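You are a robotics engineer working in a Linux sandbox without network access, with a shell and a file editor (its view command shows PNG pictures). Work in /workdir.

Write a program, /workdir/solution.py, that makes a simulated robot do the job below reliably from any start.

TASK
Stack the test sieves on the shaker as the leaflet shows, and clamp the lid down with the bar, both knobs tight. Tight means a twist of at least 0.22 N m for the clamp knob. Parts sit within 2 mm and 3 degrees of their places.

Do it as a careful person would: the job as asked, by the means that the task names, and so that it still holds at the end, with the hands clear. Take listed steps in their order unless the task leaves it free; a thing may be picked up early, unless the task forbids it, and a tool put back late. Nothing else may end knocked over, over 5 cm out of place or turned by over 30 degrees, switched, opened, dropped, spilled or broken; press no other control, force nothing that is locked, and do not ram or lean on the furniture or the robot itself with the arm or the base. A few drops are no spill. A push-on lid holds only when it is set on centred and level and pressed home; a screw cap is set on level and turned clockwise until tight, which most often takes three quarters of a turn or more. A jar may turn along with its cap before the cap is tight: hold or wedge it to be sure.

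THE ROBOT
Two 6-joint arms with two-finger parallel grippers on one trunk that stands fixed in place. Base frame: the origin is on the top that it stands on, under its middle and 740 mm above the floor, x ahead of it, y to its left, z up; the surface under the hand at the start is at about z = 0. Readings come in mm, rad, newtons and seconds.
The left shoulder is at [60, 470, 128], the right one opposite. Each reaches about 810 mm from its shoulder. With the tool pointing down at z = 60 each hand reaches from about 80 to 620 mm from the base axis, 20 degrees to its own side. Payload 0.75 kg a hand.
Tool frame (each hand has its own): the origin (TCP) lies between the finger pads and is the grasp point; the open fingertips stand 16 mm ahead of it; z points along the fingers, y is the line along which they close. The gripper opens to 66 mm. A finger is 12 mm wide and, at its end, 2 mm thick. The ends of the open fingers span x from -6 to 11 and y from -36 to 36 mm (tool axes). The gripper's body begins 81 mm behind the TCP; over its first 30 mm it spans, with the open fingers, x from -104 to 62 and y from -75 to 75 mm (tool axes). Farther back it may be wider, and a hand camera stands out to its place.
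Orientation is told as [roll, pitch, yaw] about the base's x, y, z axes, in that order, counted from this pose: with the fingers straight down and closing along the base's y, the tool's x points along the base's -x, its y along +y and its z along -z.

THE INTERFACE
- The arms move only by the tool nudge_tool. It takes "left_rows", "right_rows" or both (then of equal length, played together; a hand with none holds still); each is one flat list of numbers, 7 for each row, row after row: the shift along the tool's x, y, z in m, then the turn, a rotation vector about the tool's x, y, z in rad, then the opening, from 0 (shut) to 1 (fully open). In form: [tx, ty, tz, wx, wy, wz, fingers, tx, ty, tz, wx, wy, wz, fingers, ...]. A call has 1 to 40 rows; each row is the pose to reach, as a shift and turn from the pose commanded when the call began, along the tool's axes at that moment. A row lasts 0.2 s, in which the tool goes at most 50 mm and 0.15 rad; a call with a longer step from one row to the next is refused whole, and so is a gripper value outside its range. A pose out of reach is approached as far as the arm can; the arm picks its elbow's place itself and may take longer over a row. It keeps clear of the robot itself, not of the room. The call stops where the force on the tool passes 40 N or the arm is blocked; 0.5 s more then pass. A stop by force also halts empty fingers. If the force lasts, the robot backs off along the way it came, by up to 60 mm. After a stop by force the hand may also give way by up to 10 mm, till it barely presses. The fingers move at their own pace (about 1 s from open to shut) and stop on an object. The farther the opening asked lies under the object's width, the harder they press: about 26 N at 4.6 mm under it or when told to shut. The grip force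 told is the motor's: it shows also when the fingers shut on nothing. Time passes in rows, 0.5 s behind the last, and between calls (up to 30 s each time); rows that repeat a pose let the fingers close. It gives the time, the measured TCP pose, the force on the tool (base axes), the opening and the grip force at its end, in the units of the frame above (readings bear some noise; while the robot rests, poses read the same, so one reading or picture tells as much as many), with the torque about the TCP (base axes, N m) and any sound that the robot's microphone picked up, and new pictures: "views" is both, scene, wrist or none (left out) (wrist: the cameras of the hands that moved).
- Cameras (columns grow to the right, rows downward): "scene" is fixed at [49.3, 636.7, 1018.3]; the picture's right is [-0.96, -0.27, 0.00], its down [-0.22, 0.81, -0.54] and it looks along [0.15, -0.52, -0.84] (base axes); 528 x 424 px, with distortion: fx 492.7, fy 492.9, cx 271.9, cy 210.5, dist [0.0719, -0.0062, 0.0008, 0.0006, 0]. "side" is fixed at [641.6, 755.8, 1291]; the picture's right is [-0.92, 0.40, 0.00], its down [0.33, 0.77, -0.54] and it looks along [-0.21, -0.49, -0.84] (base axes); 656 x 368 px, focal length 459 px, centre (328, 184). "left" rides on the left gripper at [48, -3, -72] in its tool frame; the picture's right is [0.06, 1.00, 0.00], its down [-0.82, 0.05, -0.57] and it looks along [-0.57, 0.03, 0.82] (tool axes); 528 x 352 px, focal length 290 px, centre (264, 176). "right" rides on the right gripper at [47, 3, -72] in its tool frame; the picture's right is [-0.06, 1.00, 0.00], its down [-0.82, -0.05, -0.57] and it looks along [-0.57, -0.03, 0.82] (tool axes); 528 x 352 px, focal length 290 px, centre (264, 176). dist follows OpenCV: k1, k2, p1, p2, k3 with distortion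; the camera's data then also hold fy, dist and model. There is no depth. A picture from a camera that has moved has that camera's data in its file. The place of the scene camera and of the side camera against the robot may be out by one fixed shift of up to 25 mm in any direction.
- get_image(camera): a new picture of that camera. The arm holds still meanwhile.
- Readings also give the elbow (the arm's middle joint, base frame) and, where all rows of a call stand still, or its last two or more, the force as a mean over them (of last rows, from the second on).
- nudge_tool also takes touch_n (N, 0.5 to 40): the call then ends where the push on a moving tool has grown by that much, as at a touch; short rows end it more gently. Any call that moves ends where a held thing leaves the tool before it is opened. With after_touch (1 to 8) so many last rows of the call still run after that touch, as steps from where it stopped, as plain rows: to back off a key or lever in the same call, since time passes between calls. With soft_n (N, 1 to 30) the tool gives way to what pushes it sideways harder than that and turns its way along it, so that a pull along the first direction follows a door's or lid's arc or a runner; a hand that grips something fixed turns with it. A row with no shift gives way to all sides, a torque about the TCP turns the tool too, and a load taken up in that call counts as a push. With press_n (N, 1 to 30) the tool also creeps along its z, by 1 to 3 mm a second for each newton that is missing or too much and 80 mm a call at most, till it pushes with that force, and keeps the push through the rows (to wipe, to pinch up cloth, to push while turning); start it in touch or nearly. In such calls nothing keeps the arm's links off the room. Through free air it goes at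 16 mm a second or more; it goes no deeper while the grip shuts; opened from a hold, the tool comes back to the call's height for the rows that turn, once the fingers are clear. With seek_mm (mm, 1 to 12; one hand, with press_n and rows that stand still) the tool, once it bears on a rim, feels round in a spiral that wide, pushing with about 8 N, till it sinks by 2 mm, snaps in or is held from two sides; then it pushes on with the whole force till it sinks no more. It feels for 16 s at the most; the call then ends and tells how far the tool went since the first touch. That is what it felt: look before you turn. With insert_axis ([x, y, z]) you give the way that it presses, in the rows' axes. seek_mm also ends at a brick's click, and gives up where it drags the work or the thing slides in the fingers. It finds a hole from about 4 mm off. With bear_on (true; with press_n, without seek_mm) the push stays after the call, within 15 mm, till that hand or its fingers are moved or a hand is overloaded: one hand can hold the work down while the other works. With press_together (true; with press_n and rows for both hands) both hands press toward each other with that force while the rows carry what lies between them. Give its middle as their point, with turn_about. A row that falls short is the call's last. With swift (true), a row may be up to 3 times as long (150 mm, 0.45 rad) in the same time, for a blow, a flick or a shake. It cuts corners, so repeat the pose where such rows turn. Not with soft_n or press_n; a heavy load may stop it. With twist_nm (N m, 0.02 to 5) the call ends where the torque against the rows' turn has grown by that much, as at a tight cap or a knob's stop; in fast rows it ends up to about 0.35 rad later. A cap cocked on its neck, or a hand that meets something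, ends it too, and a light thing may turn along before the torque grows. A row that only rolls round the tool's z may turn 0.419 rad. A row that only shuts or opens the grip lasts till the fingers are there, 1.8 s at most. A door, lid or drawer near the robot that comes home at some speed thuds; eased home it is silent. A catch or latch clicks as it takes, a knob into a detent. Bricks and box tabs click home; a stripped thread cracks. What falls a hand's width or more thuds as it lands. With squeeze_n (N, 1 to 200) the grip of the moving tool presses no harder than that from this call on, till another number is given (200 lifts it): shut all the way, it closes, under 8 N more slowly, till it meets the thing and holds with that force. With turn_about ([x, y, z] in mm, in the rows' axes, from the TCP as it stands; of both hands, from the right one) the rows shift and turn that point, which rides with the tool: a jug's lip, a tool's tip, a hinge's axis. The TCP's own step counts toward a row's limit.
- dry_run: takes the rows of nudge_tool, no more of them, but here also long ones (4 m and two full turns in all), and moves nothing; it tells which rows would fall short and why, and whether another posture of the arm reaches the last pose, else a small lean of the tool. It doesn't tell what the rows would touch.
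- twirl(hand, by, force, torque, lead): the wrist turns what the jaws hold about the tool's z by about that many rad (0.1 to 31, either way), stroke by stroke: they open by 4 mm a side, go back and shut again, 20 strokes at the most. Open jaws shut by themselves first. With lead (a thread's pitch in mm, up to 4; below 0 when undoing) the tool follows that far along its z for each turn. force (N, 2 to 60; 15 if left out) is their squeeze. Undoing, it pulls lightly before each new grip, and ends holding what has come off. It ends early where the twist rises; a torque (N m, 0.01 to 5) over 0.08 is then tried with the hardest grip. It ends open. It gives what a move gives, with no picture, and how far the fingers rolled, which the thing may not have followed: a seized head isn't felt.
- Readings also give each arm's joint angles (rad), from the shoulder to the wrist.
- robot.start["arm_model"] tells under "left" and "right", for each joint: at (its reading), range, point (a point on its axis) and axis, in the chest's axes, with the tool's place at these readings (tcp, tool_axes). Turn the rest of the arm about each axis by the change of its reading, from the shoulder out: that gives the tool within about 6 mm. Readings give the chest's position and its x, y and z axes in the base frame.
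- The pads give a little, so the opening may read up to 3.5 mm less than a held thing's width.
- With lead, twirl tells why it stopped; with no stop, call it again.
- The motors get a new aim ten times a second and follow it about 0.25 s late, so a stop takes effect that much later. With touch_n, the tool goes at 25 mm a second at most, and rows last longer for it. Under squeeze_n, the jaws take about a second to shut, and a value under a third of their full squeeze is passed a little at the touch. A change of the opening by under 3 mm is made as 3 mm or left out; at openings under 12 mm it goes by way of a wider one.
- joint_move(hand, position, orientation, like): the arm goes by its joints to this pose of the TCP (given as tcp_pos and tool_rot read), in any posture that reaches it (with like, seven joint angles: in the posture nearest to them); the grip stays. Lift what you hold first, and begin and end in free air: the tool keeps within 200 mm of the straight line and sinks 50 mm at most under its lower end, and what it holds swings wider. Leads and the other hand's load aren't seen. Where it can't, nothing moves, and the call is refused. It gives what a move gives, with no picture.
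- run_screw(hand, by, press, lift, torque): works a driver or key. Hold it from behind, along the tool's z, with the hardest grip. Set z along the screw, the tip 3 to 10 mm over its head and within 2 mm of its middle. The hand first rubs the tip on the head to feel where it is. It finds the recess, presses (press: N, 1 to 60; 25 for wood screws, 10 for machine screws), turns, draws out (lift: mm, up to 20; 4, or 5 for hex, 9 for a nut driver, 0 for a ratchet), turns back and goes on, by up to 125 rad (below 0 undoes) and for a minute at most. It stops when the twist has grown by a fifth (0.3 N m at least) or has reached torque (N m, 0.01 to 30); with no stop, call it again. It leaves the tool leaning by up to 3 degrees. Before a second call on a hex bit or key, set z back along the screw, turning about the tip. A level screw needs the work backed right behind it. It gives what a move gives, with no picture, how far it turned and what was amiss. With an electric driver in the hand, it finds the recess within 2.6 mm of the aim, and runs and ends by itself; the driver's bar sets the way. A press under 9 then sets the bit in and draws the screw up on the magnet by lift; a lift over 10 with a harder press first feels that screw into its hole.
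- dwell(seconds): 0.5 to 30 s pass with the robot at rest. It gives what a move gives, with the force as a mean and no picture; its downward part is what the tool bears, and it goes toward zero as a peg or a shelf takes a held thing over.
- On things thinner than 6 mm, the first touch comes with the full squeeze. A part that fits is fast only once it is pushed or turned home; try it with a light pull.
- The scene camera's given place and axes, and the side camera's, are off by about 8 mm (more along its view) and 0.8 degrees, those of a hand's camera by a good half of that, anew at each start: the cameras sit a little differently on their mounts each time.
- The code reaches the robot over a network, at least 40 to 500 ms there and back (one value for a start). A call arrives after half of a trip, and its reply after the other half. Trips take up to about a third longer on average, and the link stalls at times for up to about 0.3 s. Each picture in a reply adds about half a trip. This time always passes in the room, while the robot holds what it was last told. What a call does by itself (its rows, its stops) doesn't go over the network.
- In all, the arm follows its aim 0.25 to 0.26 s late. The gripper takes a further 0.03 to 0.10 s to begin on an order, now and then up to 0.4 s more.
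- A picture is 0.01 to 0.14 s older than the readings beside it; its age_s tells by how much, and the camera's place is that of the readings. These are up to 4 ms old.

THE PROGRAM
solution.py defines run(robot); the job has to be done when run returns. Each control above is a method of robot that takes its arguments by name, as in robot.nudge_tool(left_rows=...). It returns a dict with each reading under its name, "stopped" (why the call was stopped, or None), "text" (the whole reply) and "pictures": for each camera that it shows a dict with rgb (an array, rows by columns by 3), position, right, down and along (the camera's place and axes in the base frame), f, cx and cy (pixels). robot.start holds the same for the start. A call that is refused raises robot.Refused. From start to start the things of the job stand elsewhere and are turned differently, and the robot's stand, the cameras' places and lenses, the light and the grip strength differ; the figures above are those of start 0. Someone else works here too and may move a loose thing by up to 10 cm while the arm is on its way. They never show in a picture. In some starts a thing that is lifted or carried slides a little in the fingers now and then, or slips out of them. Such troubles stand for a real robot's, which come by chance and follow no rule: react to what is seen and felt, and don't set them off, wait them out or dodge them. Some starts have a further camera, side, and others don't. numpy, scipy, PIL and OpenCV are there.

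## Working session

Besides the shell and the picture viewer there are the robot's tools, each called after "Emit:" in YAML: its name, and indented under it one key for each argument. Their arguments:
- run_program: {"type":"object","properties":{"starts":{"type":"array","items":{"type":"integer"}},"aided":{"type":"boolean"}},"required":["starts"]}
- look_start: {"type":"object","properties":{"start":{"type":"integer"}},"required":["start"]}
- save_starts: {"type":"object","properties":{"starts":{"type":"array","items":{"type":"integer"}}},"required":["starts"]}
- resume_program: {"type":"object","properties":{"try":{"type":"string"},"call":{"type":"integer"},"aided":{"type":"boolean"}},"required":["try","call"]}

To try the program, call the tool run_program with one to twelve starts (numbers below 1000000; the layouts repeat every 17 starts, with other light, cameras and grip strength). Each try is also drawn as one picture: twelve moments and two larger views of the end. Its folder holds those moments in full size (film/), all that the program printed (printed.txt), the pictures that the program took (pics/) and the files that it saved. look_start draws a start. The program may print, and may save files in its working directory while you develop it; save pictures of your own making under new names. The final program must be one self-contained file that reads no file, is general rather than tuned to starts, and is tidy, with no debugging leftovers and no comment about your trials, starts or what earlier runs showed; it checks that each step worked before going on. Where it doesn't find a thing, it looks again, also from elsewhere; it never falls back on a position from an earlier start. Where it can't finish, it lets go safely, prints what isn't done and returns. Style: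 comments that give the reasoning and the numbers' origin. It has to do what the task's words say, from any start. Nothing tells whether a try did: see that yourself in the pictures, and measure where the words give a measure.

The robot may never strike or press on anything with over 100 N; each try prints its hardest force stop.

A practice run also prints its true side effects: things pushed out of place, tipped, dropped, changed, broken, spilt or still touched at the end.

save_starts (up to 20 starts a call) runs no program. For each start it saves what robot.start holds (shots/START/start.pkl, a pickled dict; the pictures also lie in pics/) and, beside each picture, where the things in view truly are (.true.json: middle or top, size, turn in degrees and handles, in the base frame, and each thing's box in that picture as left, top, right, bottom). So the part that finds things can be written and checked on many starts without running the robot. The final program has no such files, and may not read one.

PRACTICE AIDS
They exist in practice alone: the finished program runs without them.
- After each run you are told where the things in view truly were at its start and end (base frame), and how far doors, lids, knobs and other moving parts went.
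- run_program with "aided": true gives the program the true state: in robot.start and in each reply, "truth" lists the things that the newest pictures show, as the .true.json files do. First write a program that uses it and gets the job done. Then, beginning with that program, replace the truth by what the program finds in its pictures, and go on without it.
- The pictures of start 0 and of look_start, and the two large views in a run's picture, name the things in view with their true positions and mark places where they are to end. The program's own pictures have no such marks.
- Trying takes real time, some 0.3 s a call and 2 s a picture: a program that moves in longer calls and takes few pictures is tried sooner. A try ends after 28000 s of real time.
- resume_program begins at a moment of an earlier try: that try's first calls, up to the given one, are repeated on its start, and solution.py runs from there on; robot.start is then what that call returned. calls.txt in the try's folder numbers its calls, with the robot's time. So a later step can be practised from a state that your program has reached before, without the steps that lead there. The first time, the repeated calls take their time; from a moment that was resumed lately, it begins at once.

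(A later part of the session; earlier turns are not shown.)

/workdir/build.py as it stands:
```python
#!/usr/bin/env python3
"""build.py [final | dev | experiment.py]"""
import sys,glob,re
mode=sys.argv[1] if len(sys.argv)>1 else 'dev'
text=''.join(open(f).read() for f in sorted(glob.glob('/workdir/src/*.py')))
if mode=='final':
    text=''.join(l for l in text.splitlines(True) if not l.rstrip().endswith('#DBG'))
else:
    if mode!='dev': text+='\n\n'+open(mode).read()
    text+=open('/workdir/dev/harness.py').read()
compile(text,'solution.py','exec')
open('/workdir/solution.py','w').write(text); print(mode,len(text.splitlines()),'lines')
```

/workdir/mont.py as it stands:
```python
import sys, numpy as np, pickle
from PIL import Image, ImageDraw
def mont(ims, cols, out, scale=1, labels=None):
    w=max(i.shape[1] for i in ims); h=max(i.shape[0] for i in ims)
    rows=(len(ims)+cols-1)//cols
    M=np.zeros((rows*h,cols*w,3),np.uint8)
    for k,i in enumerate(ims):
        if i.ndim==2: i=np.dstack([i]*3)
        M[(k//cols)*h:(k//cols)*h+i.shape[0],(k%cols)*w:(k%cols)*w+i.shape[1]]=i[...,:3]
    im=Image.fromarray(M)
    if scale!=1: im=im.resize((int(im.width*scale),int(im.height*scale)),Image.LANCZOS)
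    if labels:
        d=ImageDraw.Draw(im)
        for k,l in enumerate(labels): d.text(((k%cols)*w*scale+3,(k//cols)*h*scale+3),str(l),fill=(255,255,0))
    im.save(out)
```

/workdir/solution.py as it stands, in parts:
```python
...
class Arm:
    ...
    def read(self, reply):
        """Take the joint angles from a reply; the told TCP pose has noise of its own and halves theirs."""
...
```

View /workdir/runs/027_start25/film.png

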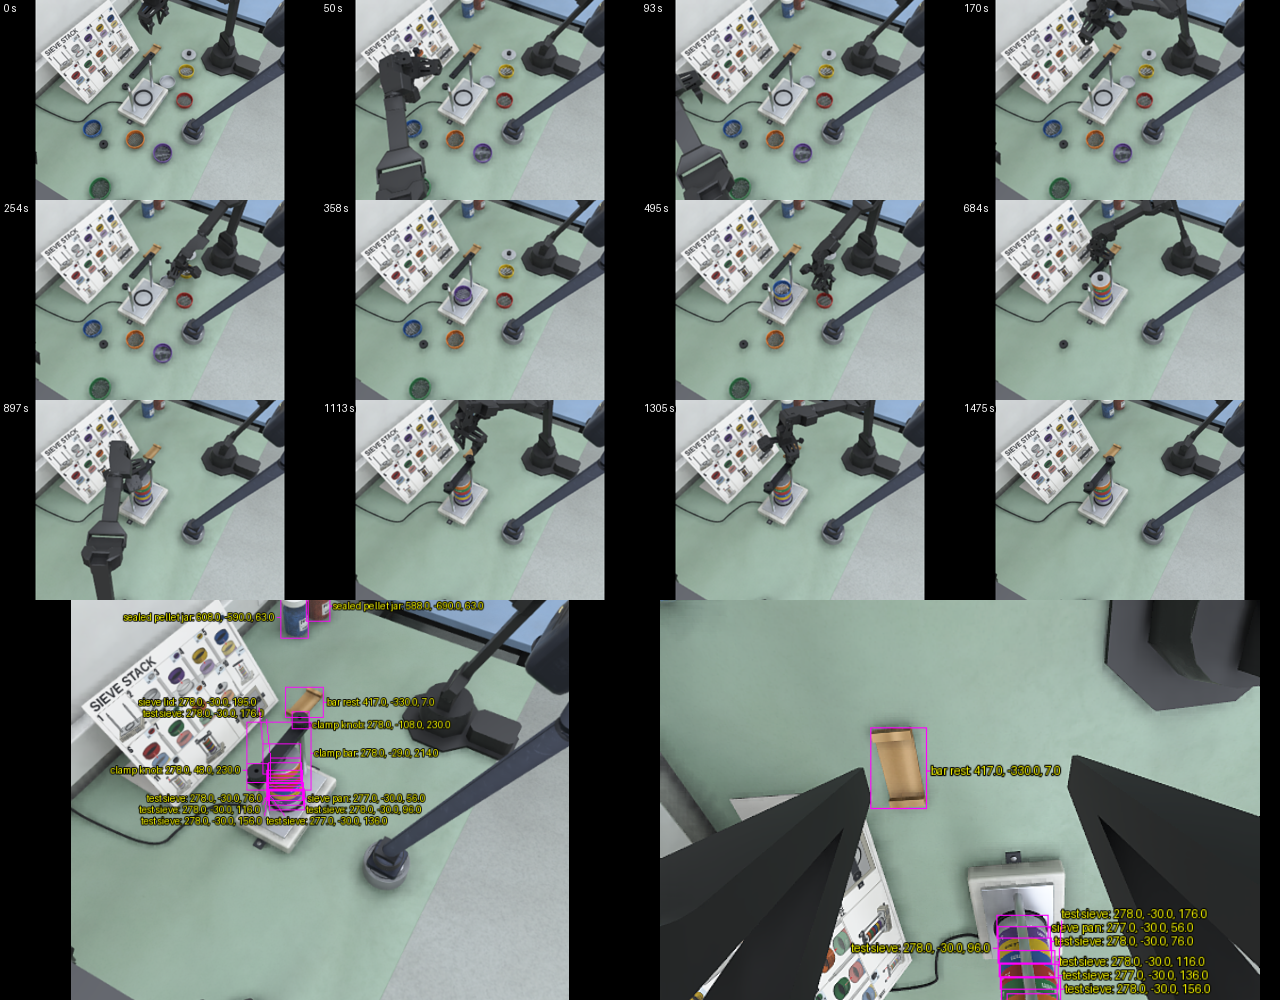

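```bash
cd /workdir; cat runs/027_start25/printed.txt; sed -n '/SETBACK/,+25p' runs/027_start25/say.txt | grep -v "share.*iv" | cut -c1-200; cat src/c_view.py
```

```text
the blue sieve slipped out of the fingers; trying again
The sieves are stacked and the lid is clamped.
[169] SETBACK the blue sieve slipped out of the fingers
[172]    found blue sieve [124.3  234.74  -7.98] 2.05
[172] PLAN blue sieve 22.15 22.15 left tilt 10 to [  0.   0. 102.]
[175]   pick blue sieve [-3.85 -1.47  8.69  1.77 -1.23 -0.01] [120.45 233.27   0.71]
[177]    at [ 0.13  0.71  0.54  0.07 -0.01  0.09]

# ---------------------------------------------------------------- pictures

# What an edge is known by: any step; a darker inside; a darker or less green one, which no shadow has; or the inside's paint.
ANY, DARK, BLACK, COLOUR = range(4)
BENCH_GREEN = np.array([135.0, 150.0, 132.0])  # the bench's colour where the shaker's plate looks grey
# Corners of one finger in tool axes, y counted from its pad outward; carved from pictures by the other hand.
FINGER_HULL = np.array([[x, y, z] for z, ends, thick in ((16, (-3.5, 8), (0, 2)), (-25, (-15, 17), (1.5, 17)),
                                                    (-50, (-25, 25), (4, 25))) for x in ends for y in thick])


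def sample(image, uv):
    """Bilinear values of an image at pixel places (rows, columns, 2)."""
    uv = uv.astype(np.float32)
    return cv2.remap(image, uv[..., 0], uv[..., 1], cv2.INTER_LINEAR, borderMode=cv2.BORDER_REPLICATE)


def disc(size):
    return cv2.getStructuringElement(cv2.MORPH_ELLIPSE, (size, size))


def ramp(value, zero, one):
    return np.clip((value - zero) / (one - zero), 0, 1)


class Tones:
    """How much (0 to 1) each pixel of a colour-balanced picture looks like bare bench, black, or bare metal and paper."""

    def __init__(self, image):
        self.chroma = self.chroma_of(image)
        self.saturation, value = np.abs(self.chroma), image.mean(2) / BENCH_GREEN.mean()
        self.dark = ramp(value, 0.62, 0.42) * ramp(self.saturation, 0.45, 0.3)
        # Grey lies 0.13 from the bench's faint green, which takes a little smoothing to tell from grain.
        smooth = cv2.GaussianBlur(image, (0, 0), 1.0)
        off_green = np.abs(self.chroma_of(smooth) - self.chroma_of(BENCH_GREEN))
        # However deep a shadow, the bench in it keeps 13 % more green than blue; the black parts have less than blue.
        self.green = ramp((smooth[..., 1] + 5) / (smooth[..., 2] + 5), 0.96, 1.1)
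        # Black plastic that mirrors a lamp turns grey, up to two thirds as light as the bench.
        self.black = np.maximum(self.dark, ramp(value, 0.85, 0.68) * ramp(self.saturation, 0.2, 0.1) * (1 - self.green))
        self.bare = ramp(off_green, 0.1, 0.06) * ramp(value, 0.4, 0.55) * ramp(value, 1.45, 1.3)
        self.pale = (1 - self.bare) * ramp(value, 0.48, 0.68) * ramp(self.saturation, 0.35, 0.25)

    @staticmethod
    def chroma_of(rgb):
        """Hue as the angle and saturation as the size of a complex number; the 15 calms black pixels."""
        r, g, b = np.moveaxis(rgb, -1, 0)
        return (r - g + 0.577j * (r + g - 2 * b)) / ((r + g + b) / 3 + 15)

    def hued(self, hue, saturation):
        """How much each pixel looks like paint of this hue (degrees) and saturation, even if blurred or shaded."""
        off = np.abs(np.angle(self.chroma * np.exp(-1j * np.radians(hue)), deg=True))
        # Strong paints keep their hue within 3 degrees; weak ones are pulled about by what they blur into.
        slack = 9 / saturation ** 1.5
        return (ramp(off, 1.3 * slack, 0.7 * slack) * ramp(self.saturation, 0.38 * saturation, 0.7 * saturation)).astype(np.float32)


class View:
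    """A picture from a hand's camera, placed by that arm's present calibration."""

    def __init__(self, arm, picture):
        self.arm, self.q, self.width = arm, arm.q.copy(), arm.width
        self.image = cv2.GaussianBlur(np.asarray(picture["rgb"], np.float32), (0, 0), 0.7)
        self.f = picture["f"]
        self.centre = np.array([picture["cx"], picture["cy"]]) - 0.5  # pixel centres lie on whole numbers
        self.free, self.overheads = self.beside_fingers(), {}

    @property
    def camera(self):
        return self.arm.pose_at(self.q) @ self.arm.camera_in_hand()

    def pixels(self, points, camera=None):
        camera = camera or self.camera
        local = (points - camera.p) @ camera.R
        return np.where(local[..., 2:] > 5, local[..., :2] / np.maximum(local[..., 2:], 5) * self.f + self.centre, -1e4)

    def rays(self, uv):
        return unit(np.concatenate([(uv - self.centre) / self.f, np.ones(uv.shape[:-1] + (1,))], -1) @ self.camera.R.T)

    def on_plane(self, uv, height):
        eye, rays = self.camera.p, self.rays(uv)
        return eye + rays * ((height - eye[2]) / np.minimum(rays[..., 2], -1e-3))[..., None]

    def beside_fingers(self):
        """1 where the picture shows the room and not the fingers."""
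        free = np.ones(self.image.shape[:2], np.uint8)
        free[[0, 1, -2, -1]] = free[:, [0, 1, -2, -1]] = 0
        for side in (-1, 1):
            corners = self.pixels((FINGER_HULL + [0, self.width / 2, 0]) * [1, side, 1], self.arm.camera_in_hand())
            cv2.fillConvexPoly(free, cv2.convexHull(np.int32(corners[corners[:, 0] > -1e4])), 0)
        # Until the camera's seat is calibrated, the outline may be some 4 mm off.
        return cv2.erode(free, np.ones((9, 9) if len(self.arm.sightings) > 3 else (25, 25), np.uint8))

    @cached_property
    def tones(self):
        return Tones(self.image * (BENCH_GREEN / self.arm.bench_colour).astype(np.float32))

    def overhead(self, level):
        if level not in self.overheads:
            self.overheads[level] = Overhead(self, level)
        return self.overheads[level]

    def sees(self, uv):
        at = np.clip(np.rint(uv).astype(int), 0, np.array(self.free.shape[::-1]) - 1)
        return self.free[at[..., 1], at[..., 0]] > 0

    def mean_at(self, tone, points, unseen=0.0):
        """The mean of a tone over those of the points that the picture shows, if it shows a third of them."""
        uv = self.pixels(points)
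        seen = self.sees(uv)
        return float(sample(tone, uv[None])[0, seen].mean()) if seen.mean() > 0.33 else unseen

    def edges_near(self, uv, normals, cues, reach, likeness):
        """Along each normal, the offset (pixels) and strength of the best edge of the wanted sort."""
        offsets = np.arange(-reach - 2, reach + 2.01, 0.5)
        line = uv[:, None] + offsets[:, None] * normals[:, None]
        across = (normals[:, ::-1] * [-1, 1])[:, None]
        profile = sum(sample(self.image, line + k * across) for k in (-1, 0, 1)) / 3
        step = profile[:, 4:-2] - profile[:, 2:-4]
        strength = np.linalg.norm(step, axis=2)
        darker = (cues == DARK) | (cues == BLACK)
        strength[darker] = step[darker].sum(2) / np.sqrt(3)
        black = cues == BLACK
        if black.any():
            green, at, out = sample(self.tones.green, line[black]), line[black, 3:-3], normals[black, None]
            strength[black] *= 1 - 0.95 * sample(self.tones.green, at - 3 * out)
            # Against a deep shadow, only the colour changes.
            strength[black] += 12 * (green[:, 6:] - green[:, :-6]).clip(0) * sample(self.tones.dark, at + 1.5 * out)
        if likeness is not None:
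            like = sample(likeness, line)
            strength[cues == COLOUR] *= np.clip(1.5 * (like[:, :-6] - like[:, 6:]), 0, 1)[cues == COLOUR]
        offsets = offsets[3:-3]
        mid = strength[:, 1:-1]
        peaks = mid * (mid >= strength[:, :-2]) * (mid >= strength[:, 2:])
        # The root keeps a strong edge farther off from outbidding a fair one close by.
        best = (np.sqrt(np.maximum(peaks, 0)) * np.exp(-0.5 * (offsets[1:-1] / reach) ** 2)).argmax(1)
        rows = np.arange(len(uv))
        a, b, c = (strength[rows, best + k] for k in range(3))
        return offsets[best + 1] + np.clip(0.25 * (a - c) / np.minimum(a - 2 * b + c, -1e-6), -0.25, 0.25), peaks[rows, best]


class Edges:
    """Points on a thing's edges in its own frame: place, direction, the way out of the thing, and cue."""

    def __init__(self, *runs):
        runs = [run for run in runs if len(run[0])]
        self.points, self.along, self.out = (
            np.vstack([np.broadcast_to(np.asarray(run[k], float), run[0].shape) for run in runs]) for k in range(3))
        self.cues = np.concatenate([np.full(len(run[0]), run[3]) for run in runs])
        self.first_run = len(runs[0][0])


class Fit:
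    """A shape's pose as found in a picture, and how well the picture bears it out."""

    def __init__(self, pose, information, matched, visible, total, score):
        self.pose, self.information, self.matched, self.score = pose, information, matched, score
        self.share, self.in_view = matched / max(visible, 1), visible / total


def best_of(fits):
    return max(fits, key=lambda fit: fit.score)


def fit_shape(view, shape, guess, spread, reaches=(6, 4, 3, 2), likeness=None, start=None):
    """Move a shape from its guessed pose until its edges lie on the picture's.

    shape(eye) gives the Edges seen from a place in the shape's frame; spread is the guess's
    uncertainty (3 shifts, 3 turns, or a covariance); each pass looks for edges within the next of reaches (pixels).
    """
    camera, pose = view.camera, start or guess
    prior = np.linalg.inv(np.diag(np.square(spread)) if np.ndim(spread) == 1 else spread)
    for reach in reaches:
        edges = shape(pose.inverse()(camera.p[None])[0])
        points = pose(edges.points)
        uv = view.pixels(points, camera)
        normals = unit(view.pixels(points + 0.1 * edges.along @ pose.R.T, camera) - uv)[:, ::-1] * [1, -1]
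        outward = view.pixels(points + 0.1 * edges.out @ pose.R.T, camera) - uv
        normals *= np.where((normals * outward).sum(1) < 0, -1, 1)[:, None]
        seen = view.sees(uv)
        if seen.sum() < 8:
            return Fit(guess, np.zeros((6, 6)), 0, 0, 1, 0.0)
        uv, normals, own = uv[seen], normals[seen], edges.points[seen]
        offset, strength = view.edges_near(uv, normals, edges.cues[seen], reach, likeness)
        found = uv + offset[:, None] * normals
        trust = np.clip((strength - 2.5) / 6, 0, 1)  # steps under 2.5 grey levels are the camera's grain
        for _ in range(4):
            points = pose(own)
            local = (points - camera.p) @ camera.R
            miss = ((local[:, :2] / local[:, 2:] * view.f + view.centre - found) * normals).sum(1)
            slope = np.c_[normals, -(normals * local[:, :2]).sum(1) / local[:, 2]] * view.f / local[:, 2:] @ camera.R.T
            jacobian = np.c_[slope, np.cross(points - pose.p, slope)]
            # Cauchy weights.  Neighbouring points err alike, so each counts as 1 px, not its true 0.3.
            weight = trust / (1 + (miss / (0.25 * reach)) ** 2)
            information = jacobian.T @ (jacobian * weight[:, None])
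            pose = pose.moved(-np.linalg.solve(information + prior,
                                               jacobian.T @ (weight * miss) + prior @ pose.minus(guess)))
    score = (trust * np.exp(-0.5 * (miss / 0.6) ** 2)).sum()
    return Fit(pose, information, int(((np.abs(miss) < 1) & (trust > 0.3)).sum()), len(miss), len(seen), score)


def circle(radius, height, count=72, centre=(0, 0)):
    """Points, tangents and outward directions round a level circle."""
    angle = np.linspace(0, 2 * np.pi, count, endpoint=False) + 0.02
    out = np.c_[np.cos(angle), np.sin(angle), np.zeros(count)]
    return out * radius + [*centre, height], np.cross(UP, out), out


def drum_outline(eye, radius, low, high, cue, count=72, centre=(0, 0)):
    """The outline of an upright drum: its foot where the wall faces the eye, its top elsewhere."""
    points, along, out = circle(radius, high, count, centre)
    points[out @ (eye - [*centre, 0]) > radius, 2] = low
    return points, along, out, cue


def bore_outline(eye, radius, low, high, cue, count=72):
    """The outline of the floor seen down an upright bore."""
    points, along, out = circle(radius, high, count)
    points[out @ eye < radius, 2] = low
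    # Keep what is seen through both ends of the bore.
    keep = np.ones(count, bool)
    for height in (low, high):
        through = eye + (points - eye) * ((height - eye[2]) / (points[:, 2] - eye[2]))[:, None]
        keep &= np.hypot(through[:, 0], through[:, 1]) < radius + 0.05
    return points[keep], along[keep], -out[keep], cue
```

```bash
cd /workdir; cat src/d_shaker.py src/e_room.py; grep -h "slipped" runs/*/say.txt | cut -c1-100 | awk '{$1="";print}' | sort | uniq -c
```

```text
# ---------------------------------------------------------------- the shaker
# Its sizes (mm) are from a fit to hand-camera pictures from all sides.  Its frame, in which
# all the work is planned, lies on the bench under the ring's middle, y along the posts.

PLATE_Z, PLATE_HALF = 42.0, (55.0, 94.0)
RING_OUTER, RING_INNER, RING_TOP = 44.5, 37.2, 48.3
POST_Y, POST_RADIUS, POST_SHOULDER = 78.0, 6.9, 208.0
STUD_RADIUS, STUD_TOP = 3.8, 228.0
BODY_HALF = (72.0, 112.0)


def shaker_edges(eye, stack_top=0.0, posts=True):
    """The shaker's edges that neither a post nor a stack that high hides from the eye."""
    runs = [drum_outline(eye, RING_OUTER, PLATE_Z, RING_TOP, DARK, 60)]
    if not stack_top:
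        runs.append(bore_outline(eye, RING_INNER, PLATE_Z, RING_TOP, DARK, 60))
    span = np.linspace(-0.92, 0.92, 18)[:, None]
    for side in (-1, 1):
        for axis in (0, 1):
            out, along = side * np.eye(3)[axis], np.eye(3)[1 - axis]
            points = out * PLATE_HALF[axis] + span * along * PLATE_HALF[1 - axis] + PLATE_Z * UP
            # Where the plate's flank shows, it is darker than the top and has a second edge at its foot.
            flank = out @ eye > PLATE_HALF[axis]
            runs.append((points, along, -out, DARK) if flank else (points, along, out, ANY))
        foot = np.array([0, side * POST_Y, 0])
        toward = (eye - foot) * [1, 1, 0]
        distance = np.linalg.norm(toward)
        if not posts or distance < 20:
            continue
        toward /= distance
        across = np.cross(UP, toward)
        for radius, heights in ((POST_RADIUS, np.linspace(PLATE_Z + 20, POST_SHOULDER - 5, 20)),
                                (STUD_RADIUS, np.linspace(POST_SHOULDER + 8, STUD_TOP - 3, 3))):
            for edge in (-1, 1):
                out = toward * radius / distance + edge * across * np.sqrt(1 - (radius / distance) ** 2)
                runs.append((foot + radius * out + heights[:, None] * UP, UP, out, ANY))
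    edges = Edges(*runs)
    hidden = np.zeros(len(edges.points), bool)
    for y, radius, top in ((-POST_Y, POST_RADIUS + 1.5, STUD_TOP + 3), (POST_Y, POST_RADIUS + 1.5, STUD_TOP + 3),
                           (0, 42.0, stack_top + 1)):
        hidden |= behind_column(eye, edges.points, (0, y), radius, top)
    return Edges(*((edges.points[keep], edges.along[keep], edges.out[keep], cue)
                   for cue in (ANY, DARK) for keep in [~hidden & (edges.cues == cue)]))


def behind_column(eye, points, centre, radius, top):
    """Which of the points an upright column hides from the eye; points on the column itself are left out."""
    start, ray = points[:, :2] - centre, eye - points
    a, b = (ray[:, :2] ** 2).sum(1) + 1e-9, (ray[:, :2] * start).sum(1)
    c = (start ** 2).sum(1) - radius ** 2
    entry = (-b - np.sqrt(np.maximum(b * b - a * c, 0))) / a
    return (b * b > a * c) & (entry > 0) & (entry < 1) & (points[:, 2] + entry * ray[:, 2] < top)


def ring_candidates(view, middle, half, count):
    """Pixels where a black ring may lie on a bright plate, within half (mm) of middle; the best first."""
    cell = 2.0
    grid = flat_grid(middle, half, cell, RING_TOP - 2)
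    uv = view.pixels(grid)
    seen = view.sees(uv).astype(np.float32)
    brightest = sample(view.image.max(2), uv)
    darkest = sample(view.image.min(2), uv)
    # Before calibration the ring's image may be 4 mm out of round, so take the darkest within that.
    ring = disc_mean(cv2.erode(brightest, np.ones((5, 5), np.uint8)), seen, 39 / cell, 43 / cell)
    plate = np.minimum(disc_mean(darkest, seen, 0, 28 / cell), disc_mean(darkest, seen, 50 / cell, 54 / cell))
    score = np.nan_to_num((plate - ring) / (plate + 20), nan=-1)
    return [uv[at] for at in peaks_of(score, 0.25, 30 / cell)[:count]]


def flat_grid(middle, half, cell, height):
    """Points of a level square grid, indexed [x, y]."""
    steps = np.arange(-half, half + 1e-6, cell)
    x, y = np.meshgrid(middle[0] + steps, middle[1] + steps, indexing="ij")
    return np.dstack([x, y, np.full(x.shape, height)])


def masked_mean(image, seen, kernel, least=0.7):
    """The mean of an image under a kernel, over what is seen; NaN where too little is."""
    kernel = kernel.astype(np.float32) / kernel.sum()
    cover = cv2.filter2D(seen, -1, kernel, borderType=cv2.BORDER_CONSTANT)
    total = cv2.filter2D(image * seen, -1, kernel, borderType=cv2.BORDER_CONSTANT)
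    return np.where(cover > least, total / np.maximum(cover, 1e-3), np.nan)


def disc_mean(image, seen, inner, outer, least=0.7):
    steps = np.arange(-int(outer), int(outer) + 1)
    radius = np.hypot(*np.meshgrid(steps, steps))
    return masked_mean(image, seen, (radius >= inner) & (radius <= outer), least)


def peaks_of(score, least, apart):
    """Indices of a map's highest places that score at least least and lie apart; the best first."""
    score, found = score.copy(), []
    rows, columns = np.indices(score.shape)
    while score.max() >= least:
        at = np.unravel_index(score.argmax(), score.shape)
        found.append(at)
        score[np.hypot(rows - at[0], columns - at[1]) < apart] = -np.inf
    return found


def find_shaker(view, half, yaws):
    """The shaker's pose in a picture whose camera may be placed some degrees wrong, or None."""
    eye, best = view.camera.p, None
    spread = [40, 40, 15, 0.08, 0.08, 0.15]
    for uv in ring_candidates(view, (0, 0), half, 3):
        ring = view.on_plane(uv, RING_TOP - 2)
        # The ring fixes the place; the plate then gives the yaw, and the posts the lean.
        flat = best_of(fit_shape(view, lambda e: shaker_edges(e, posts=False), Pose(ring * [1, 1, 0], turn(2, yaw)),
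                                 spread, (9, 7, 5, 3, 2)) for yaw in yaws)
        if flat.share < 0.5:
            continue
        pivot = flat.pose(np.array([[0, 0, PLATE_Z]]))[0]
        sideways = unit(np.cross(UP, pivot - eye))
        for lean in np.radians([[0, 0], [2, 0], [-2, 0], [0, 2], [0, -2]]):
            R = from_rotvec(lean[0] * sideways + lean[1] * np.cross(sideways, UP)) @ flat.pose.R
            fit = fit_shape(view, shaker_edges, flat.pose, spread, (5, 4, 3, 2, 2), start=Pose(pivot - PLATE_Z * R[:, 2], R))
            if best is None or fit.score > best.score:
                best = fit
    return best if best and best.share > 0.65 and best.matched > 120 else None


class Sighting:
    """The shaker's pose relative to a hand's camera in one picture, with its weight."""

    def __init__(self, view, fit, stack_top=0.0):
        self.view, self.stack_top = view, stack_top
        self.take(fit)

    def take(self, fit):
        camera = self.view.camera
        self.in_camera = camera.inverse() @ fit.pose
        # Held against close-ups, fits from this far off come out 0.3 % too near.
        self.in_camera = self.in_camera.shifted(0.003 * self.in_camera.p)
        # The readings' own noise (0.2 mm, 0.7 mrad at the camera) adds to the fit's.
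        lever = np.eye(6)
        lever[:3, 3:] = np.cross(fit.pose.p - camera.p, np.eye(3))
        noise = lever @ np.diag([0.2] * 3 + [0.0007] * 3) ** 2 @ lever.T
        vague = np.diag([1e-4] * 3 + [1.0] * 3)
        covariance = np.linalg.inv(fit.information + vague) + noise
        # Kept in the shaker's own axes, so that it outlasts changes of the calibration.
        axes = np.kron(np.eye(2), fit.pose.R)
        self.whiten = np.linalg.inv(np.linalg.cholesky(axes.T @ covariance @ axes))


def recalibrate(arm, passes=1):
    """Fit the arm's calibration so that all its sightings put the shaker at the origin.

    Between passes each picture is fitted anew from where the others place it, which gets it off wrong edges.
    """
    q = np.array([s.view.q for s in arm.sightings])
    centre = np.zeros(21)
    centre[BASE] = arm.calibration[BASE] * [1, 1, 0, 0, 0, 1]
    for index in range(passes):
        if index:
            for s in arm.sightings:
                s.take(fit_shape(s.view, lambda eye: shaker_edges(eye, s.stack_top), Pose(),
                                 [5, 5, 5, 0.02, 0.02, 0.02], (3, 2, 1.5)))
        seen = Pose([s.in_camera.p for s in arm.sightings], [s.in_camera.R for s in arm.sightings])
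        whiten = np.array([s.whiten for s in arm.sightings])

        def misfit(calibration):
            shaker = arm.pose_at(q, calibration) @ arm.camera_in_hand(calibration) @ seen
            each = np.einsum("nij,nj->ni", whiten, shaker.minus(Pose()))
            # A picture that disagrees with the rest by over 4 sigma counts for less and less.
            size = (each ** 2).sum(1, keepdims=True) / 16 + 1e-9
            return np.r_[(each * np.sqrt(np.log1p(size) / size)).ravel(), (calibration - centre) / CALIBRATION_SPREAD]

        arm.calibration = least_squares(misfit, arm.calibration, x_scale=np.minimum(CALIBRATION_SPREAD, 10), max_nfev=40).x



# ---------------------------------------------------------------- keeping clear

class Prism:
    """An upright solid whose footprint is a rectangle grown by a radius."""

    def __init__(self, place, top, radius=0.0, half=(0.0, 0.0), yaw=0.0, low=-1e3):
        self.place, self.half = [float(v) for v in place], half
        self.top, self.radius, self.yaw, self.low = float(top), float(radius), float(yaw), float(low)

    def aside(self, x, y, z):
        x, y = x - self.place[0], y - self.place[1]
        if any(self.half):
            cos, sin = np.cos(self.yaw), np.sin(self.yaw)
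            x, y = (np.maximum(np.abs(cos * x + sin * y) - self.half[0], 0),
                    np.maximum(np.abs(cos * y - sin * x) - self.half[1], 0))
        return np.sqrt(x * x + y * y) - self.radius


class Patches:
    """Upright solids whose footprints are the marked cells of the bench's map."""

    def __init__(self, marked, top):
        self.top, self.low = top, -1e3
        self.distance = cv2.distanceTransform((~marked).astype(np.uint8), cv2.DIST_L2, 5) * MAP_CELL - MAP_CELL / 2

    def aside(self, x, y, z):
        return self.distance[map_index(x), map_index(y)]


class Tent:
    """The leaflet, an A3 card folded to stand as a tent.  Its frame lies at the middle of its front foot, x backward."""

    half_length, depth, top, low = 210.0, 193.0, 265.0, -1e3

    def __init__(self, pose):
        self.back = pose.inverse()

    def aside(self, x, y, z):
        x, y = (self.back.R[k, 0] * x + self.back.R[k, 1] * y + self.back.p[k] for k in (0, 1))
        slope = np.arctan2(self.depth / 2, self.top)
        off_face = (np.abs(x - self.depth / 2) - self.depth / 2) * np.cos(slope) + z * np.sin(slope)
        # The map places its edges to about a centimetre.
        return np.maximum(off_face, np.abs(y) - self.half_length) - 12


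MAP_HALF, MAP_CELL = 850.0, 5.0  # the bench's map reaches this far from the shaker each way


def map_index(value):
    return np.rint((np.clip(value, -MAP_HALF, MAP_HALF) + MAP_HALF) / MAP_CELL).astype(int)


def gaps(points, solids):
    """How far each point (..., 3) is from the nearest solid."""
    x, y, z = np.ascontiguousarray(np.moveaxis(points, -1, 0), np.float32)
    gap = np.full(z.shape, 1e3, np.float32)
    for solid in solids:
        aside, above = solid.aside(x, y, z), np.maximum(z - solid.top, solid.low - z)
        corner = np.sqrt(aside * aside + above * above)
        gap = np.minimum(gap, np.where((aside > 0) & (above > 0), corner, np.maximum(aside, above)))
    return gap


def layer(top):
    """A solid that covers the whole bench up to this height."""
    return Prism((0, 0), top, radius=1e4)


# The hand as balls (x, y, z, radius) in tool axes.  A finger's y counts from its pad outward.
FINGER_BALLS = np.array([[x, radius - 0.5, z, radius] for z, radius, ends in (
    (13, 2.5, (-2, 7)), (3, 4.5, (-2.5, 7)), (-11, 6.5, (-5, 8)), (-25, 9, (-7, 9)), (-39, 11, (-10, 11)),
    (-53, 13.5, (-15, 15)), (-68, 16, (0,))) for x in ends])
BODY_BALLS = np.array([[x, y, -91, 15] for x in (-11, 9) for y in (-63, -42, 42, 63)]  # the fingers' rail
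                      + [[x, y, z, 17] for x, z in ((-91, -110), (-68, -121), (-45, -126)) for y in (-10, 10)]  # a housing
                      + [[50, 0, -82, 15], [28, 0, -90, 13],  # the hand's camera on its stalk
                         [-5, 0, -100, 30], [-5, 0, -130, 30], [0, 0, -165, 42], [0, 0, -200, 38]])


def hand_balls(opening):
    finger = FINGER_BALLS + [0, opening / 2, 0, 0]
    return np.vstack([finger, finger * [1, -1, 1, 1], BODY_BALLS])


def arm_clearance(arm, q, solids, opening, load=None):
    """The least gap (mm) between the solids and the arm at joint angles (..., 6), with a load's balls in its hand."""
    q = np.nan_to_num(q)
    elbow, wrist, tool = arm.chain.links(q + arm.joint_error(q, arm.calibration))
    balls = hand_balls(opening) if load is None else np.vstack([hand_balls(opening), load])
    forearm = elbow[..., None, :] + np.linspace(0, 0.85, 6)[:, None] * (wrist - elbow)[..., None, :]
    centres = np.concatenate([tool(balls[:, :3]), forearm], -2)
    return (gaps(arm.base()(centres), solids) - np.r_[balls[:, 3], np.full(6, 40.0)]).min(-1)


JOINT_SWEEP = np.array([500, 500, 400, 200, 200, 110])  # mm that the hand's farthest corner goes for a radian


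def find_route(arm, goal, solids, load, margin):
    """Joint-space corners of a way to the joint angles goal that keeps margin (mm) off the solids, or None.

    It is the cheapest way through a cloud of free postures.  With a load, height costs extra, to keep any fall short.
    """
    ends = np.array([arm.q, goal])
    end_places = arm.pose_at(ends).p
    end_gaps = arm_clearance(arm, ends, solids, arm.width, load)
    least_slack = min(0.02, arm.chain.slack(ends).min() - 1e-3)

    def free(q):
        # The margin tapers off toward an end that itself lies closer to something.
        away = np.linalg.norm(arm.pose_at(q).p[:, None] - end_places, axis=-1)
        needed = np.minimum(margin, (end_gaps - 1 + 0.01 * margin * away).min(-1))
        return (arm_clearance(arm, q, solids, arm.width, load) >= needed) & (arm.chain.slack(q) > least_slack)

    def cheapest(nodes, neighbours, halt):
        """The nodes on the best way from the first to the last, each linked to its nearest ones."""
        length = np.linalg.norm((nodes[:, None] - nodes) * JOINT_SWEEP, axis=-1)
        near = length.argsort(1).argsort(1) <= neighbours
        a, b = np.nonzero(np.triu(near | near.T, 1))
        counts = 1 + (length[a, b] / 18).astype(int)
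        leg = np.repeat(np.arange(len(a)), counts)
        share = np.concatenate([(np.arange(count) + 0.5) / count for count in counts])[:, None]
        q = nodes[a[leg]] * (1 - share) + nodes[b[leg]] * share
        dear = np.ones(len(q)) if load is None else 1 + arm.pose_at(q).p[:, 2] / 40
        cost = np.zeros(length.shape)
        cost[a, b] = np.bincount(leg, np.where(free(q), dear, np.inf)) / counts * length[a, b] + halt
        before = dijkstra(cost, directed=False, indices=0, return_predecessors=True)[1]
        way = [len(nodes) - 1]
        while before[way[0]] >= 0:
            way.insert(0, before[way[0]])
        return nodes[way] if way[0] == 0 else None

    if load is None and cheapest(ends, 1, 1) is not None:
        return [goal]
    random = np.random.default_rng(int(margin))

    def cloud(round_these, scatter, count):
        """Free postures scattered round the given ones, some of them nearly as low as the lower end."""
        poses = arm.pose_at(round_these)
        shift = random.normal(size=poses.p.shape) * random.uniform(0.3, 1, (len(poses.p), 1)) * scatter
        low = (end_places[:, 2].min() + 15 - poses.p[:, 2]).clip(-2 * scatter)
        shift[:, 2] = np.where(random.uniform(size=len(low)) < 0.25, low, shift[:, 2])
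        q = arm.angles_for(poses.shifted(shift))
        q = q[arm.chain.slack(q) > 0.03]
        return q[free(q)][:count]

    def along(way, count):
        leg, share = random.integers(len(way) - 1, size=count), random.uniform(size=(count, 1))
        return way[leg] * (1 - share) + way[leg + 1] * share

    # The tight places are at the ends, so these get clouds of their own, with the hand turned as it is there.
    # Another lies along the long way round: draw in, turn at the waist, and stretch out again.
    drawn_in = np.vstack([ends[0], np.where([1, 0, 0, 0, 0, 1], ends, HOME), ends[1]])
    way = cheapest(np.vstack([ends[0], cloud(ends[[0] * 400], 100, 50), cloud(ends[[1] * 400], 100, 50),
                              cloud(along(ends, 900), 170, 150), cloud(along(drawn_in, 400), 40, 80), ends[1]]), 10, 1)
    # Straighten it through ever closer clouds.  Each corner is a halt, which is worth 100 mm of way.
    for scatter in (50, 20):
        if way is not None:
            way = cheapest(np.vstack([way[:-1], cloud(along(way, 120), scatter, 24), goal]), 99, 100)
    say('   route', margin, way is not None and arm.pose_at(way).p.round().astype(int).tolist())  #DBG
    return None if way is None else list(way[1:])
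      1  SETBACK the bar slipped out of the fingers
      3  SETBACK the blue sieve slipped out of the fingers
      2  SETBACK the green sieve slipped out of the fingers
      2  SETBACK the knob slipped out of the fingers
      1  SETBACK the lid slipped out of the fingers
      1  SETBACK the orange sieve slipped out of the fingers
      2  SETBACK the purple sieve slipped out of the fingers
      1  SETBACK the red sieve slipped out of the fingers
      1  SETBACK the yellow sieve slipped out of the fingers
```

```bash
cd /workdir; ls -d runs/0* | wc -l; for f in $(grep -l "slipped out" runs/*/say.txt); do echo == $f; grep -v "share.*iv" $f | grep -B3 -A3 "SETBACK.*slipped" | cut -c1-170 | grep -E "SETBACK|found|route|PLAN" ; tail -1 $(dirname $f)/printed.txt | cut -c1-150; done
```

```text
74
== runs/021_start0/say.txt
[232] SETBACK the orange sieve slipped out of the fingers
[235]    found orange sieve [149.68 -69.53  -9.81] 2.87
[235] PLAN orange sieve 24.15 24.15 right tilt 20 to [  0.   0. 162.]
TypeError: bad operand type for unary -: 'list'
== runs/023_start1/say.txt
[141]    route 18 [[-139, -317, 74], [55, -172, 78], [121, -51, 137], [68, 4, 151], [31, 24, 131]]
[142] SETBACK the yellow sieve slipped out of the fingers
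[145]    found yellow sieve [ -13.72 -236.43   -2.28] 5.55
[145] PLAN yellow sieve 24.13 24.13 right tilt 20 to [ 0.  0. 82.]
The sieves are stacked and the lid is clamped.
== runs/023_start4/say.txt
[213] SETBACK the green sieve slipped out of the fingers
[216]    found green sieve [-51.28 405.06 -14.7 ] 0.35
[216] PLAN green sieve 24.1 24.1 left tilt 20 to [  0.   0. 142.]
Stopped: the knob could not be put in its place.  Not done: screw the right knob tight; check the left knob again.
== runs/024_start11/say.txt
[170]    route 18 [[178, 359, 71], [147, 244, 124], [86, 12, 162], [23, -35, 158], [25, -30, 152]]
[171] SETBACK the blue sieve slipped out of the fingers
[174]    found blue sieve [176.75 284.9   -4.65] 1.98
[174] PLAN blue sieve 24.14 24.14 left tilt 20 to [  0.   0. 102.]
[205] SETBACK the red sieve slipped out of the fingers
[208]    found red sieve [ -49.31 -202.86   -6.1 ] 4.01
[208] PLAN red sieve 20.46 20.46 right tilt 20 to [  0.   0. 122.]
[244]    route 18 [[26, 414, 76], [136, 76, 163], [39, -26, 226], [25, -30, 192]]
[245] SETBACK the green sieve slipped out of the fingers
[248]    found green sieve [ 91.97 336.98 -11.5 ] 1.35
[248] PLAN green sieve 24.2 24.2 left tilt 20 to [  0.   0. 142.]
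The sieves are stacked and the lid is clamped.
== runs/024_start3/say.txt
[127] SETBACK the purple sieve slipped out of the fingers
[131]    found purple sieve [-227.37   36.31  -10.16] 4.46
[131] PLAN purple sieve 24.12 24.12 left tilt 20 to [ 0.  0. 62.]
[139] SETBACK the purple sieve slipped out of the fingers
[142]    found purple sieve [-216.85   59.21   -9.09] 2.03
[142] PLAN purple sieve 24.14 24.14 left tilt 20 to [ 0.  0. 62.]
[399]    route 18 [[145, -295, 69], [-13, -193, 63], [-48, -176, 48]]
[400] SETBACK the bar slipped out of the fingers
[403]    found bar [  21.71 -207.55    2.03] 2.36
[403] PLAN bar 20.14 20.14 left tilt 20 to [  0.   0. 208.]
[405]    route 18 [[-27, 355, 325], [16, -158, 205], [18, -204, 86]]
[717]    route 18 [[-1, -78, 246], [-1, -77, 265]]
[723] SETBACK the knob slipped out of the fingers
Stopped: the knob is nowhere to be seen.  Not done: screw the right knob tight; check the left knob again.
== runs/024_start6/say.txt
[330] SETBACK the lid slipped out of the fingers
[333]    found lid [ -11.64 -329.84   -2.02] 0.13
[333] PLAN lid 0.0 24.16 right tilt 0 to [ -75. -175.    0.]
The sieves are stacked and the lid is clamped.
== runs/024_start8/say.txt
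[321] SETBACK the knob slipped out of the fingers
Stopped: the knob is nowhere to be seen.  Not done: screw the left knob tight; screw the right knob tight; check the left knob again.
== runs/024_start9/say.txt
[182] SETBACK the blue sieve slipped out of the fingers
[185]    found blue sieve [ 43.64 363.76  -7.33] 2.76
[185] PLAN blue sieve 24.14 24.14 left tilt 20 to [  0.   0. 102.]
Stopped: neither arm can bring the knob to its place.  Not done: screw the right knob tight; check the left knob again.
== runs/027_start25/say.txt
[169] SETBACK the blue sieve slipped out of the fingers
[172]    found blue sieve [124.3  234.74  -7.98] 2.05
[172] PLAN blue sieve 22.15 22.15 left tilt 10 to [  0.   0. 102.]
The sieves are stacked and the lid is clamped.
```

```bash
cd /workdir; cat dev/lib.py; for r in 024_start8 024_start3; do grep -v "share.*iv" runs/$r/say.txt | grep -B12 -A6 "SETBACK the knob slipped" | cut -c1-170; done
```

```text
import sys,glob,pickle,time,json,os; sys.path.insert(0,'/workdir')
from mont import mont
for _f in sorted(glob.glob('/workdir/src/*.py')): exec(compile(open(_f).read(),_f,'exec'))
np.set_printoptions(precision=2,suppress=True,linewidth=220)
def say(*a): pass
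def note(*a,**k): pass
def tw(t): return np.r_[t[:3], np.degrees(t[3:])]
def load(run):
    f=sorted(glob.glob(f'/workdir/runs/{run}*/log.pkl'))[0] if not os.path.exists(f'/workdir/runs/{run}/log.pkl') else f'/workdir/runs/{run}/log.pkl'
    L,N=pickle.load(open(f,'rb'))
    for n,k,o in L:
        for c,p in (o.get('pictures') or {}).items(): p['rgb']=cv2.imdecode(p['rgb'],cv2.IMREAD_UNCHANGED)
    return L,N
class Rb:
    def __init__(s,start): s.start=start
NAMES=['pan','purple','yellow','blue','red','green','orange','lid','bar','knob','knob']
def dataset(run):
    """cell with final calibrations, all views, truth in shaker frame (approx)"""
    L,N=load(run); c=Cell(Rb(L[0][2])); views=[]; truth={}
    for a in c.arms:
        a.calibration=[k['c'] for t,i,k in N if t=='cal' and k['name']==a.name][-1]; a.sightings=[0]*5
    for i,(n,k,o) in enumerate(L):
        if 'left_tcp_pos' in o:
            for a in c.arms: a.read(o)
        for a in c.arms:
            if i and a.name in o.get('pictures',{}):
                v=View(a,o['pictures'][a.name]); v.rgb=o['pictures'][a.name]['rgb']; v.i=i; v.survey=any(t=='survey' and j==i for t,j,_ in N); views.append(v)
        T=o.get('truth') or []
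        if len(T)>=len(truth.get('all',[])): truth['all']=T
        for t in T:
            if t['name'] in('leaflet','bar rest'): truth[t['name']]=t
    mid=-(c.arms[0].base().inverse().p+c.arms[1].base().inverse().p)/2
    truth['shift']=mid*[1,1,0]
    return c,views,truth
RUNS=sorted([os.path.basename(p) for p in glob.glob('/workdir/runs/01[12]_*')],key=lambda s:int(s.split('start')[1]))
VERBOSE=False
import zlib, io
class _U(pickle.Unpickler):
    def persistent_load(s, p): return None if p in ('robot','none') else globals()[p]
def restore(path): return _U(io.BytesIO(zlib.decompress(open(path,'rb').read()))).load()
def part_named(n):
    return Pan(n) if n=='pan' else Lid(n) if n=='lid' else Bar(n) if n=='bar' else Knob(n) if n=='knob' else Sieve(n.split()[0],*SIEVE_PAINTS[n.split()[0]])
def overlay(L,i,k,S=1.25,draw=True):
    pic=L[i][2]['pictures'][k['arm']]; im=cv2.resize(pic['rgb'],None,fx=S,fy=S,interpolation=cv2.INTER_CUBIC)
    if draw and k.get('pose'):
        P=Pose(*k['pose']); C=Pose(*k['cam']); e=part_named(k['part']).edges(P.inverse()(C.p[None])[0])
        l=(P(e.points)-C.p)@C.R; uv=(l[:,:2]/l[:,2:]*pic['f']+[pic['cx'],pic['cy']])*S-0.5
        for u,d in zip(uv,l[:,2]):
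            if d>5 and np.abs(u).max()<3000: cv2.circle(im,(int(u[0]*16),int(u[1]*16)),16,(255,0,0),-1,cv2.LINE_AA,4)
    cv2.putText(im,str(i),(5,20),0,0.7,(255,255,0),2)
    return im
def grid_save(ims,cols=2,path='tmp/a.png'):
    from PIL import Image
    ims=list(ims)
    while len(ims)%cols: ims.append(ims[0]*0)
    Image.fromarray(np.vstack([np.hstack(ims[i:i+cols]) for i in range(0,len(ims),cols)])).save(path)
def replay(run):
    """cell from the run's first checkpoint, and a function giving the View of call i"""
    L,N=load(run); d=sorted(glob.glob(f'/workdir/runs/{run}*'))[0]
    c=restore(sorted(glob.glob(d+'/ckpt_*.z'),key=lambda s:int(s.split('_')[-1][:-2]))[0])
    def view(i):
        name=list(L[i][2]['pictures'])[0]; a=c.arms[name=='right']; j=i
        while 'left_tcp_pos' not in L[j][2]: j-=1
        a.read(L[j][2]); v=View(a,L[i][2]['pictures'][name]); v.rgb=L[i][2]['pictures'][name]['rgb']; v.truth=L[i][2].get('truth'); v.i=i; return v
    return c,L,N,view
def draw(v,pts,box=None,S=2,gamma=0.75):
    x0,y0,w,h=box or (0,0,528,352)
    im=cv2.resize(np.uint8(255*(v.rgb[y0:y0+h,x0:x0+w]/255.)**gamma),None,fx=S,fy=S,interpolation=cv2.INTER_CUBIC)
    for u in v.pixels(pts):
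        if abs(u).max()<2000: cv2.circle(im,tuple(int(x) for x in ((u-[x0,y0]+.5)*S-.5)*16),14,(255,0,0),-1,16,4)
    cv2.putText(im,str(v.i),(5,20),0,0.7,(255,255,0),2)
    return im
Arm.shunned=[]
class CloseView(View):
    def __init__(s,r):
        s.rgb=cv2.imdecode(r['png'],cv2.IMREAD_UNCHANGED); s.image=cv2.GaussianBlur(s.rgb.astype('f'),(0,0),0.7); s.f=r['f']; s.centre=r['centre']
        s.free=np.unpackbits(r['free']).reshape(352,528); s.overheads={}; s.i=r['i']; s.cam=Pose(*r['cam']); s.arm=type('A',(),dict(bench_colour=r['bench']))
    camera=property(lambda s:s.cam)
def closeups(kind=None,part=None):
    for f in sorted(glob.glob('/workdir/tmp/close/*.pkl')):
        for r in pickle.load(open(f,'rb')):
            if (not kind or r['kind']==kind) and (not part or any(p in r['part'] for p in part.split())): yield r
def matches(v,part,pose,reach=2):
    camera=v.camera; edges=part.edges(pose.inverse()(camera.p[None])[0]); points=pose(edges.points); uv=v.pixels(points)
    normals=unit(v.pixels(points+0.1*edges.along@pose.R.T)-uv)[:,::-1]*[1,-1]; outward=v.pixels(points+0.1*edges.out@pose.R.T)-uv
    normals*=np.where((normals*outward).sum(1)<0,-1,1)[:,None]; seen=v.sees(uv)
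    off,st=v.edges_near(uv[seen],normals[seen],edges.cues[seen],reach,part.likeness(v))
    return uv[seen],off,st,edges.points[seen]
def show_fit(v,part,pose,S=1.3,gamma=0.7,text=''):
    im=cv2.resize(np.uint8(255*(v.rgb/255.)**gamma),None,fx=S,fy=S,interpolation=cv2.INTER_CUBIC)
    for u,o,s,_ in zip(*matches(v,part,pose)):
        cv2.circle(im,tuple(int(x) for x in ((u+.5)*S-.5)*16),22,(255,255,0) if abs(o)<1 and s>4.3 else (255,0,255) if s>4.3 else (255,0,0),-1,16,4)
    cv2.putText(im,str(v.i)+text,(5,int(345*S)),0,0.6,(255,255,0),2); return im
def hold_fit(r,v=None):
    v=v or CloseView(r); part=part_named(r['part']); hand=Pose(*r['hand']); guess=Pose(*r['guess'])
    A=type('A',(),dict(held=part,pose=hand,hold=hand.inverse()@guess,look=lambda s:v,width=r['width'],name=r['arm']))()
    got=[]; globals()['note']=lambda *a,**k: got.append(k); log=[]; globals()['say']=lambda *a: log.append(a)
    try: Handler.check_hold(None,A)
    except Setback: pass
    return v,part,Pose(*got[0]['pose']),log[-1]
def far(st,i): return CloseView(next(r for r in pickle.load(open(f'/workdir/tmp/far/{st}.pkl','rb')) if r['i']==i))
def crop(v,p,pts=np.zeros((0,3)),w=100,S=2.6,gamma=0.8,text=''):
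    u=v.pixels(p); x0,y0=int(np.clip(u[0]-w/2,0,528-w)),int(np.clip(u[1]-w/2,0,352-w)); im=draw(v,pts,(x0,y0,w,w),S,gamma)
    cv2.putText(im,text,(5,int(w*S)-6),0,0.5,(255,255,0),1); return im
[297] PLAN knob 24.13 24.13 left tilt 0 to [  0.  78. 228.]
[301]   pick knob [-1.2  -2.68  0.41  0.02 -0.04  0.  ] [ 31.31 268.04  -0.63]
[302]    at [ 0.06  0.44  0.61 -0.06 -0.11  0.16]
[303]   pick knob [-0.2   0.06  0.51  0.   -0.01  0.  ] [ 31.11 268.1   -0.12]
[304]    at [ 0.74  0.31  0.72 -0.04 -0.06  0.13]
[305]    width 34.7 32.8
[307]   hold  [63. 63.] w 34.7 [-0.01 -0.27 -0.09  0.01 -0.18  0.05] share 0.99
[307]   bring 10.13 [ 1.12  0.45  0.85 -0.05  1.81  2.85]
[307]    route 18 [[31, 269, 69], [115, 159, 84], [36, 117, 272], [0, 79, 265]]
[311]   hold  [58. 58.] w 34.7 [ 0.04 -0.01 -0.16  0.    0.02  0.  ] share 0.83
[318]    over [-0.26  0.1   5.98] down [-0.52  0.97  1.99 -0.16 -0.23 -0.12]
[320]    eased [ -2.68 -10.15  -0.3  -57.76   0.3   -0.02] top [-2.58  6.77  0.  ] share 0.63
[321] SETBACK the knob slipped out of the fingers
[362] checkpoint failure 362
[363] cpu 28.31 time 816.6
[707] PLAN knob 22.15 22.15 left tilt 10 to [  0. -78. 228.]
[710]   pick knob [ 0.25 -0.89 -0.12 -2.75  0.14 -0.  ] [  0.87 -78.89 220.92]
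[711]    at [-0.85  0.22  2.83 -0.24 -0.29 -0.07]
[712]   pick knob [-0.63 -0.02  0.14 -0.63 -0.22 -0.  ] [  0.25 -78.92 221.05]
[714]    at [-0.03  0.4  -0.6   0.15  0.12 -0.02]
[715]    width 34.4 28.3
[716]    !! nudge_tool stopped in row 7 (left hand): the force on the tool passed its limit at 40 N (the readings are from after the stop); the commanded pose is now the 
[717]   hold  [41. 46.] w 34.1 [-0.28  0.18  1.22  0.03  1.28 -0.02] share 0.68
[717]   bring 10.14 [ 1.02  0.44  0.88 -0.01  1.67 -2.78]
[717]    route 18 [[-1, -78, 246], [-1, -77, 265]]
[719]   hold SLID [32. 49.] w 34.7 [-1.21  0.07  3.5  -0.21  4.27 -0.2 ] share 0.71
[723]    !! nudge_tool stopped in row 4 (left hand): the held thing left the tool; the commanded pose is now the measured one []
[723] SETBACK the knob slipped out of the fingers
[763] checkpoint failure 763
[764] cpu 44.65 time 2185.4
```

```bash
cd /workdir; grep -n "stack_top" src/*.py; ./build.py final; python -m pyflakes solution.py 2>&1 | head; python - <<'E'
import ast,re,collections
t=open('/workdir/solution.py').read()
tree=ast.parse(t)
names=collections.Counter(re.findall(r'[A-Za-z_]\w*',re.sub(r'#.*','',re.sub(r'""".*?"""','',t,flags=re.S))))
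print([n for n,c in names.items() if c==1 and not hasattr(__builtins__,n)])
print(max(len(l) for l in t.splitlines()), sum(len(l)>120 for l in t.splitlines()), len(t.splitlines()))
E
./build.py dev
```

```text
src/d_shaker.py:13:def shaker_edges(eye, stack_top=0.0, posts=True):
src/d_shaker.py:16:    if not stack_top:
src/d_shaker.py:41:                           (0, 42.0, stack_top + 1)):
src/d_shaker.py:127:    def __init__(self, view, fit, stack_top=0.0):
src/d_shaker.py:128:        self.view, self.stack_top = view, stack_top
src/d_shaker.py:158:                s.take(fit_shape(s.view, lambda eye: shaker_edges(eye, s.stack_top), Pose(),
src/g_cell.py:41:    def stack_top(self):
src/g_cell.py:148:                         & ~behind_column(camera.p, spots, (0, 0), 90, max(self.stack_top, 60))
src/g_cell.py:182:            fits = [fit for fit in part.fits_in(view, (PLATE_Z, self.stack_top)) if part.proven(view, fit, new=True)
final 1948 lines
python3.13: No module named pyflakes
['functools', 'itertools', 'numpy', 'optimize', 'sparse', 'csgraph', 'spatial', 'transform', 'broadcast_shapes', '__matmul__', '__getitem__', '__call__', 'degrees', 'arm_model', 'point', 'chest', 'tcp', 'stack', '_tcp_pos', '_tool_rot', '_joint', 'angles', 'lstsq', 'rcond', '_width', 'magnitude', 'nudge_tool', '_rows', 'tolist', 'Refused', 'refused', 'slipped', 'ceil', 'isnan', 'get_image', 'remap', 'INTER_LINEAR', 'borderMode', 'BORDER_REPLICATE', 'getStructuringElement', 'MORPH_ELLIPSE', 'deg', 'cx', 'cy', 'fillConvexPoly', 'convexHull', 'int32', 'square', 'ndim', 'solve', 'dstack', 'cholesky', 'log1p', 'x_scale', 'max_nfev', 'distanceTransform', 'DIST_L2', 'ascontiguousarray', 'nonzero', 'triu', 'bincount', 'directed', 'return_predecessors', 'insert', 'default_rng', 'normal', 'integers', 'geomspace',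 'sieve', 'dilate', 'purple', 'yellow', 'blue', 'red', 'orange', 'blur', 'morphologyEx', 'MORPH_OPEN', 'pan', 'too', 'few', 'nowhere', 'resize', 'tile', 'missed', 'come', 'isn', 'how', 'sits', 'studs', 'thread', 'split', 'flatnonzero', 'has', 'stud', 'dwell', 'seconds', '_ft_torque', 'dot', 'twist_nm', 'stuck', 'screwed', 'slip', 'lay', 'make', 'that', 'tight', 'pop', 'Stopped', 'Not', 'done', 'join', 'The', 'sieves', 'stacked', 'clamped']
142 19 1948
dev 2036 lines
```

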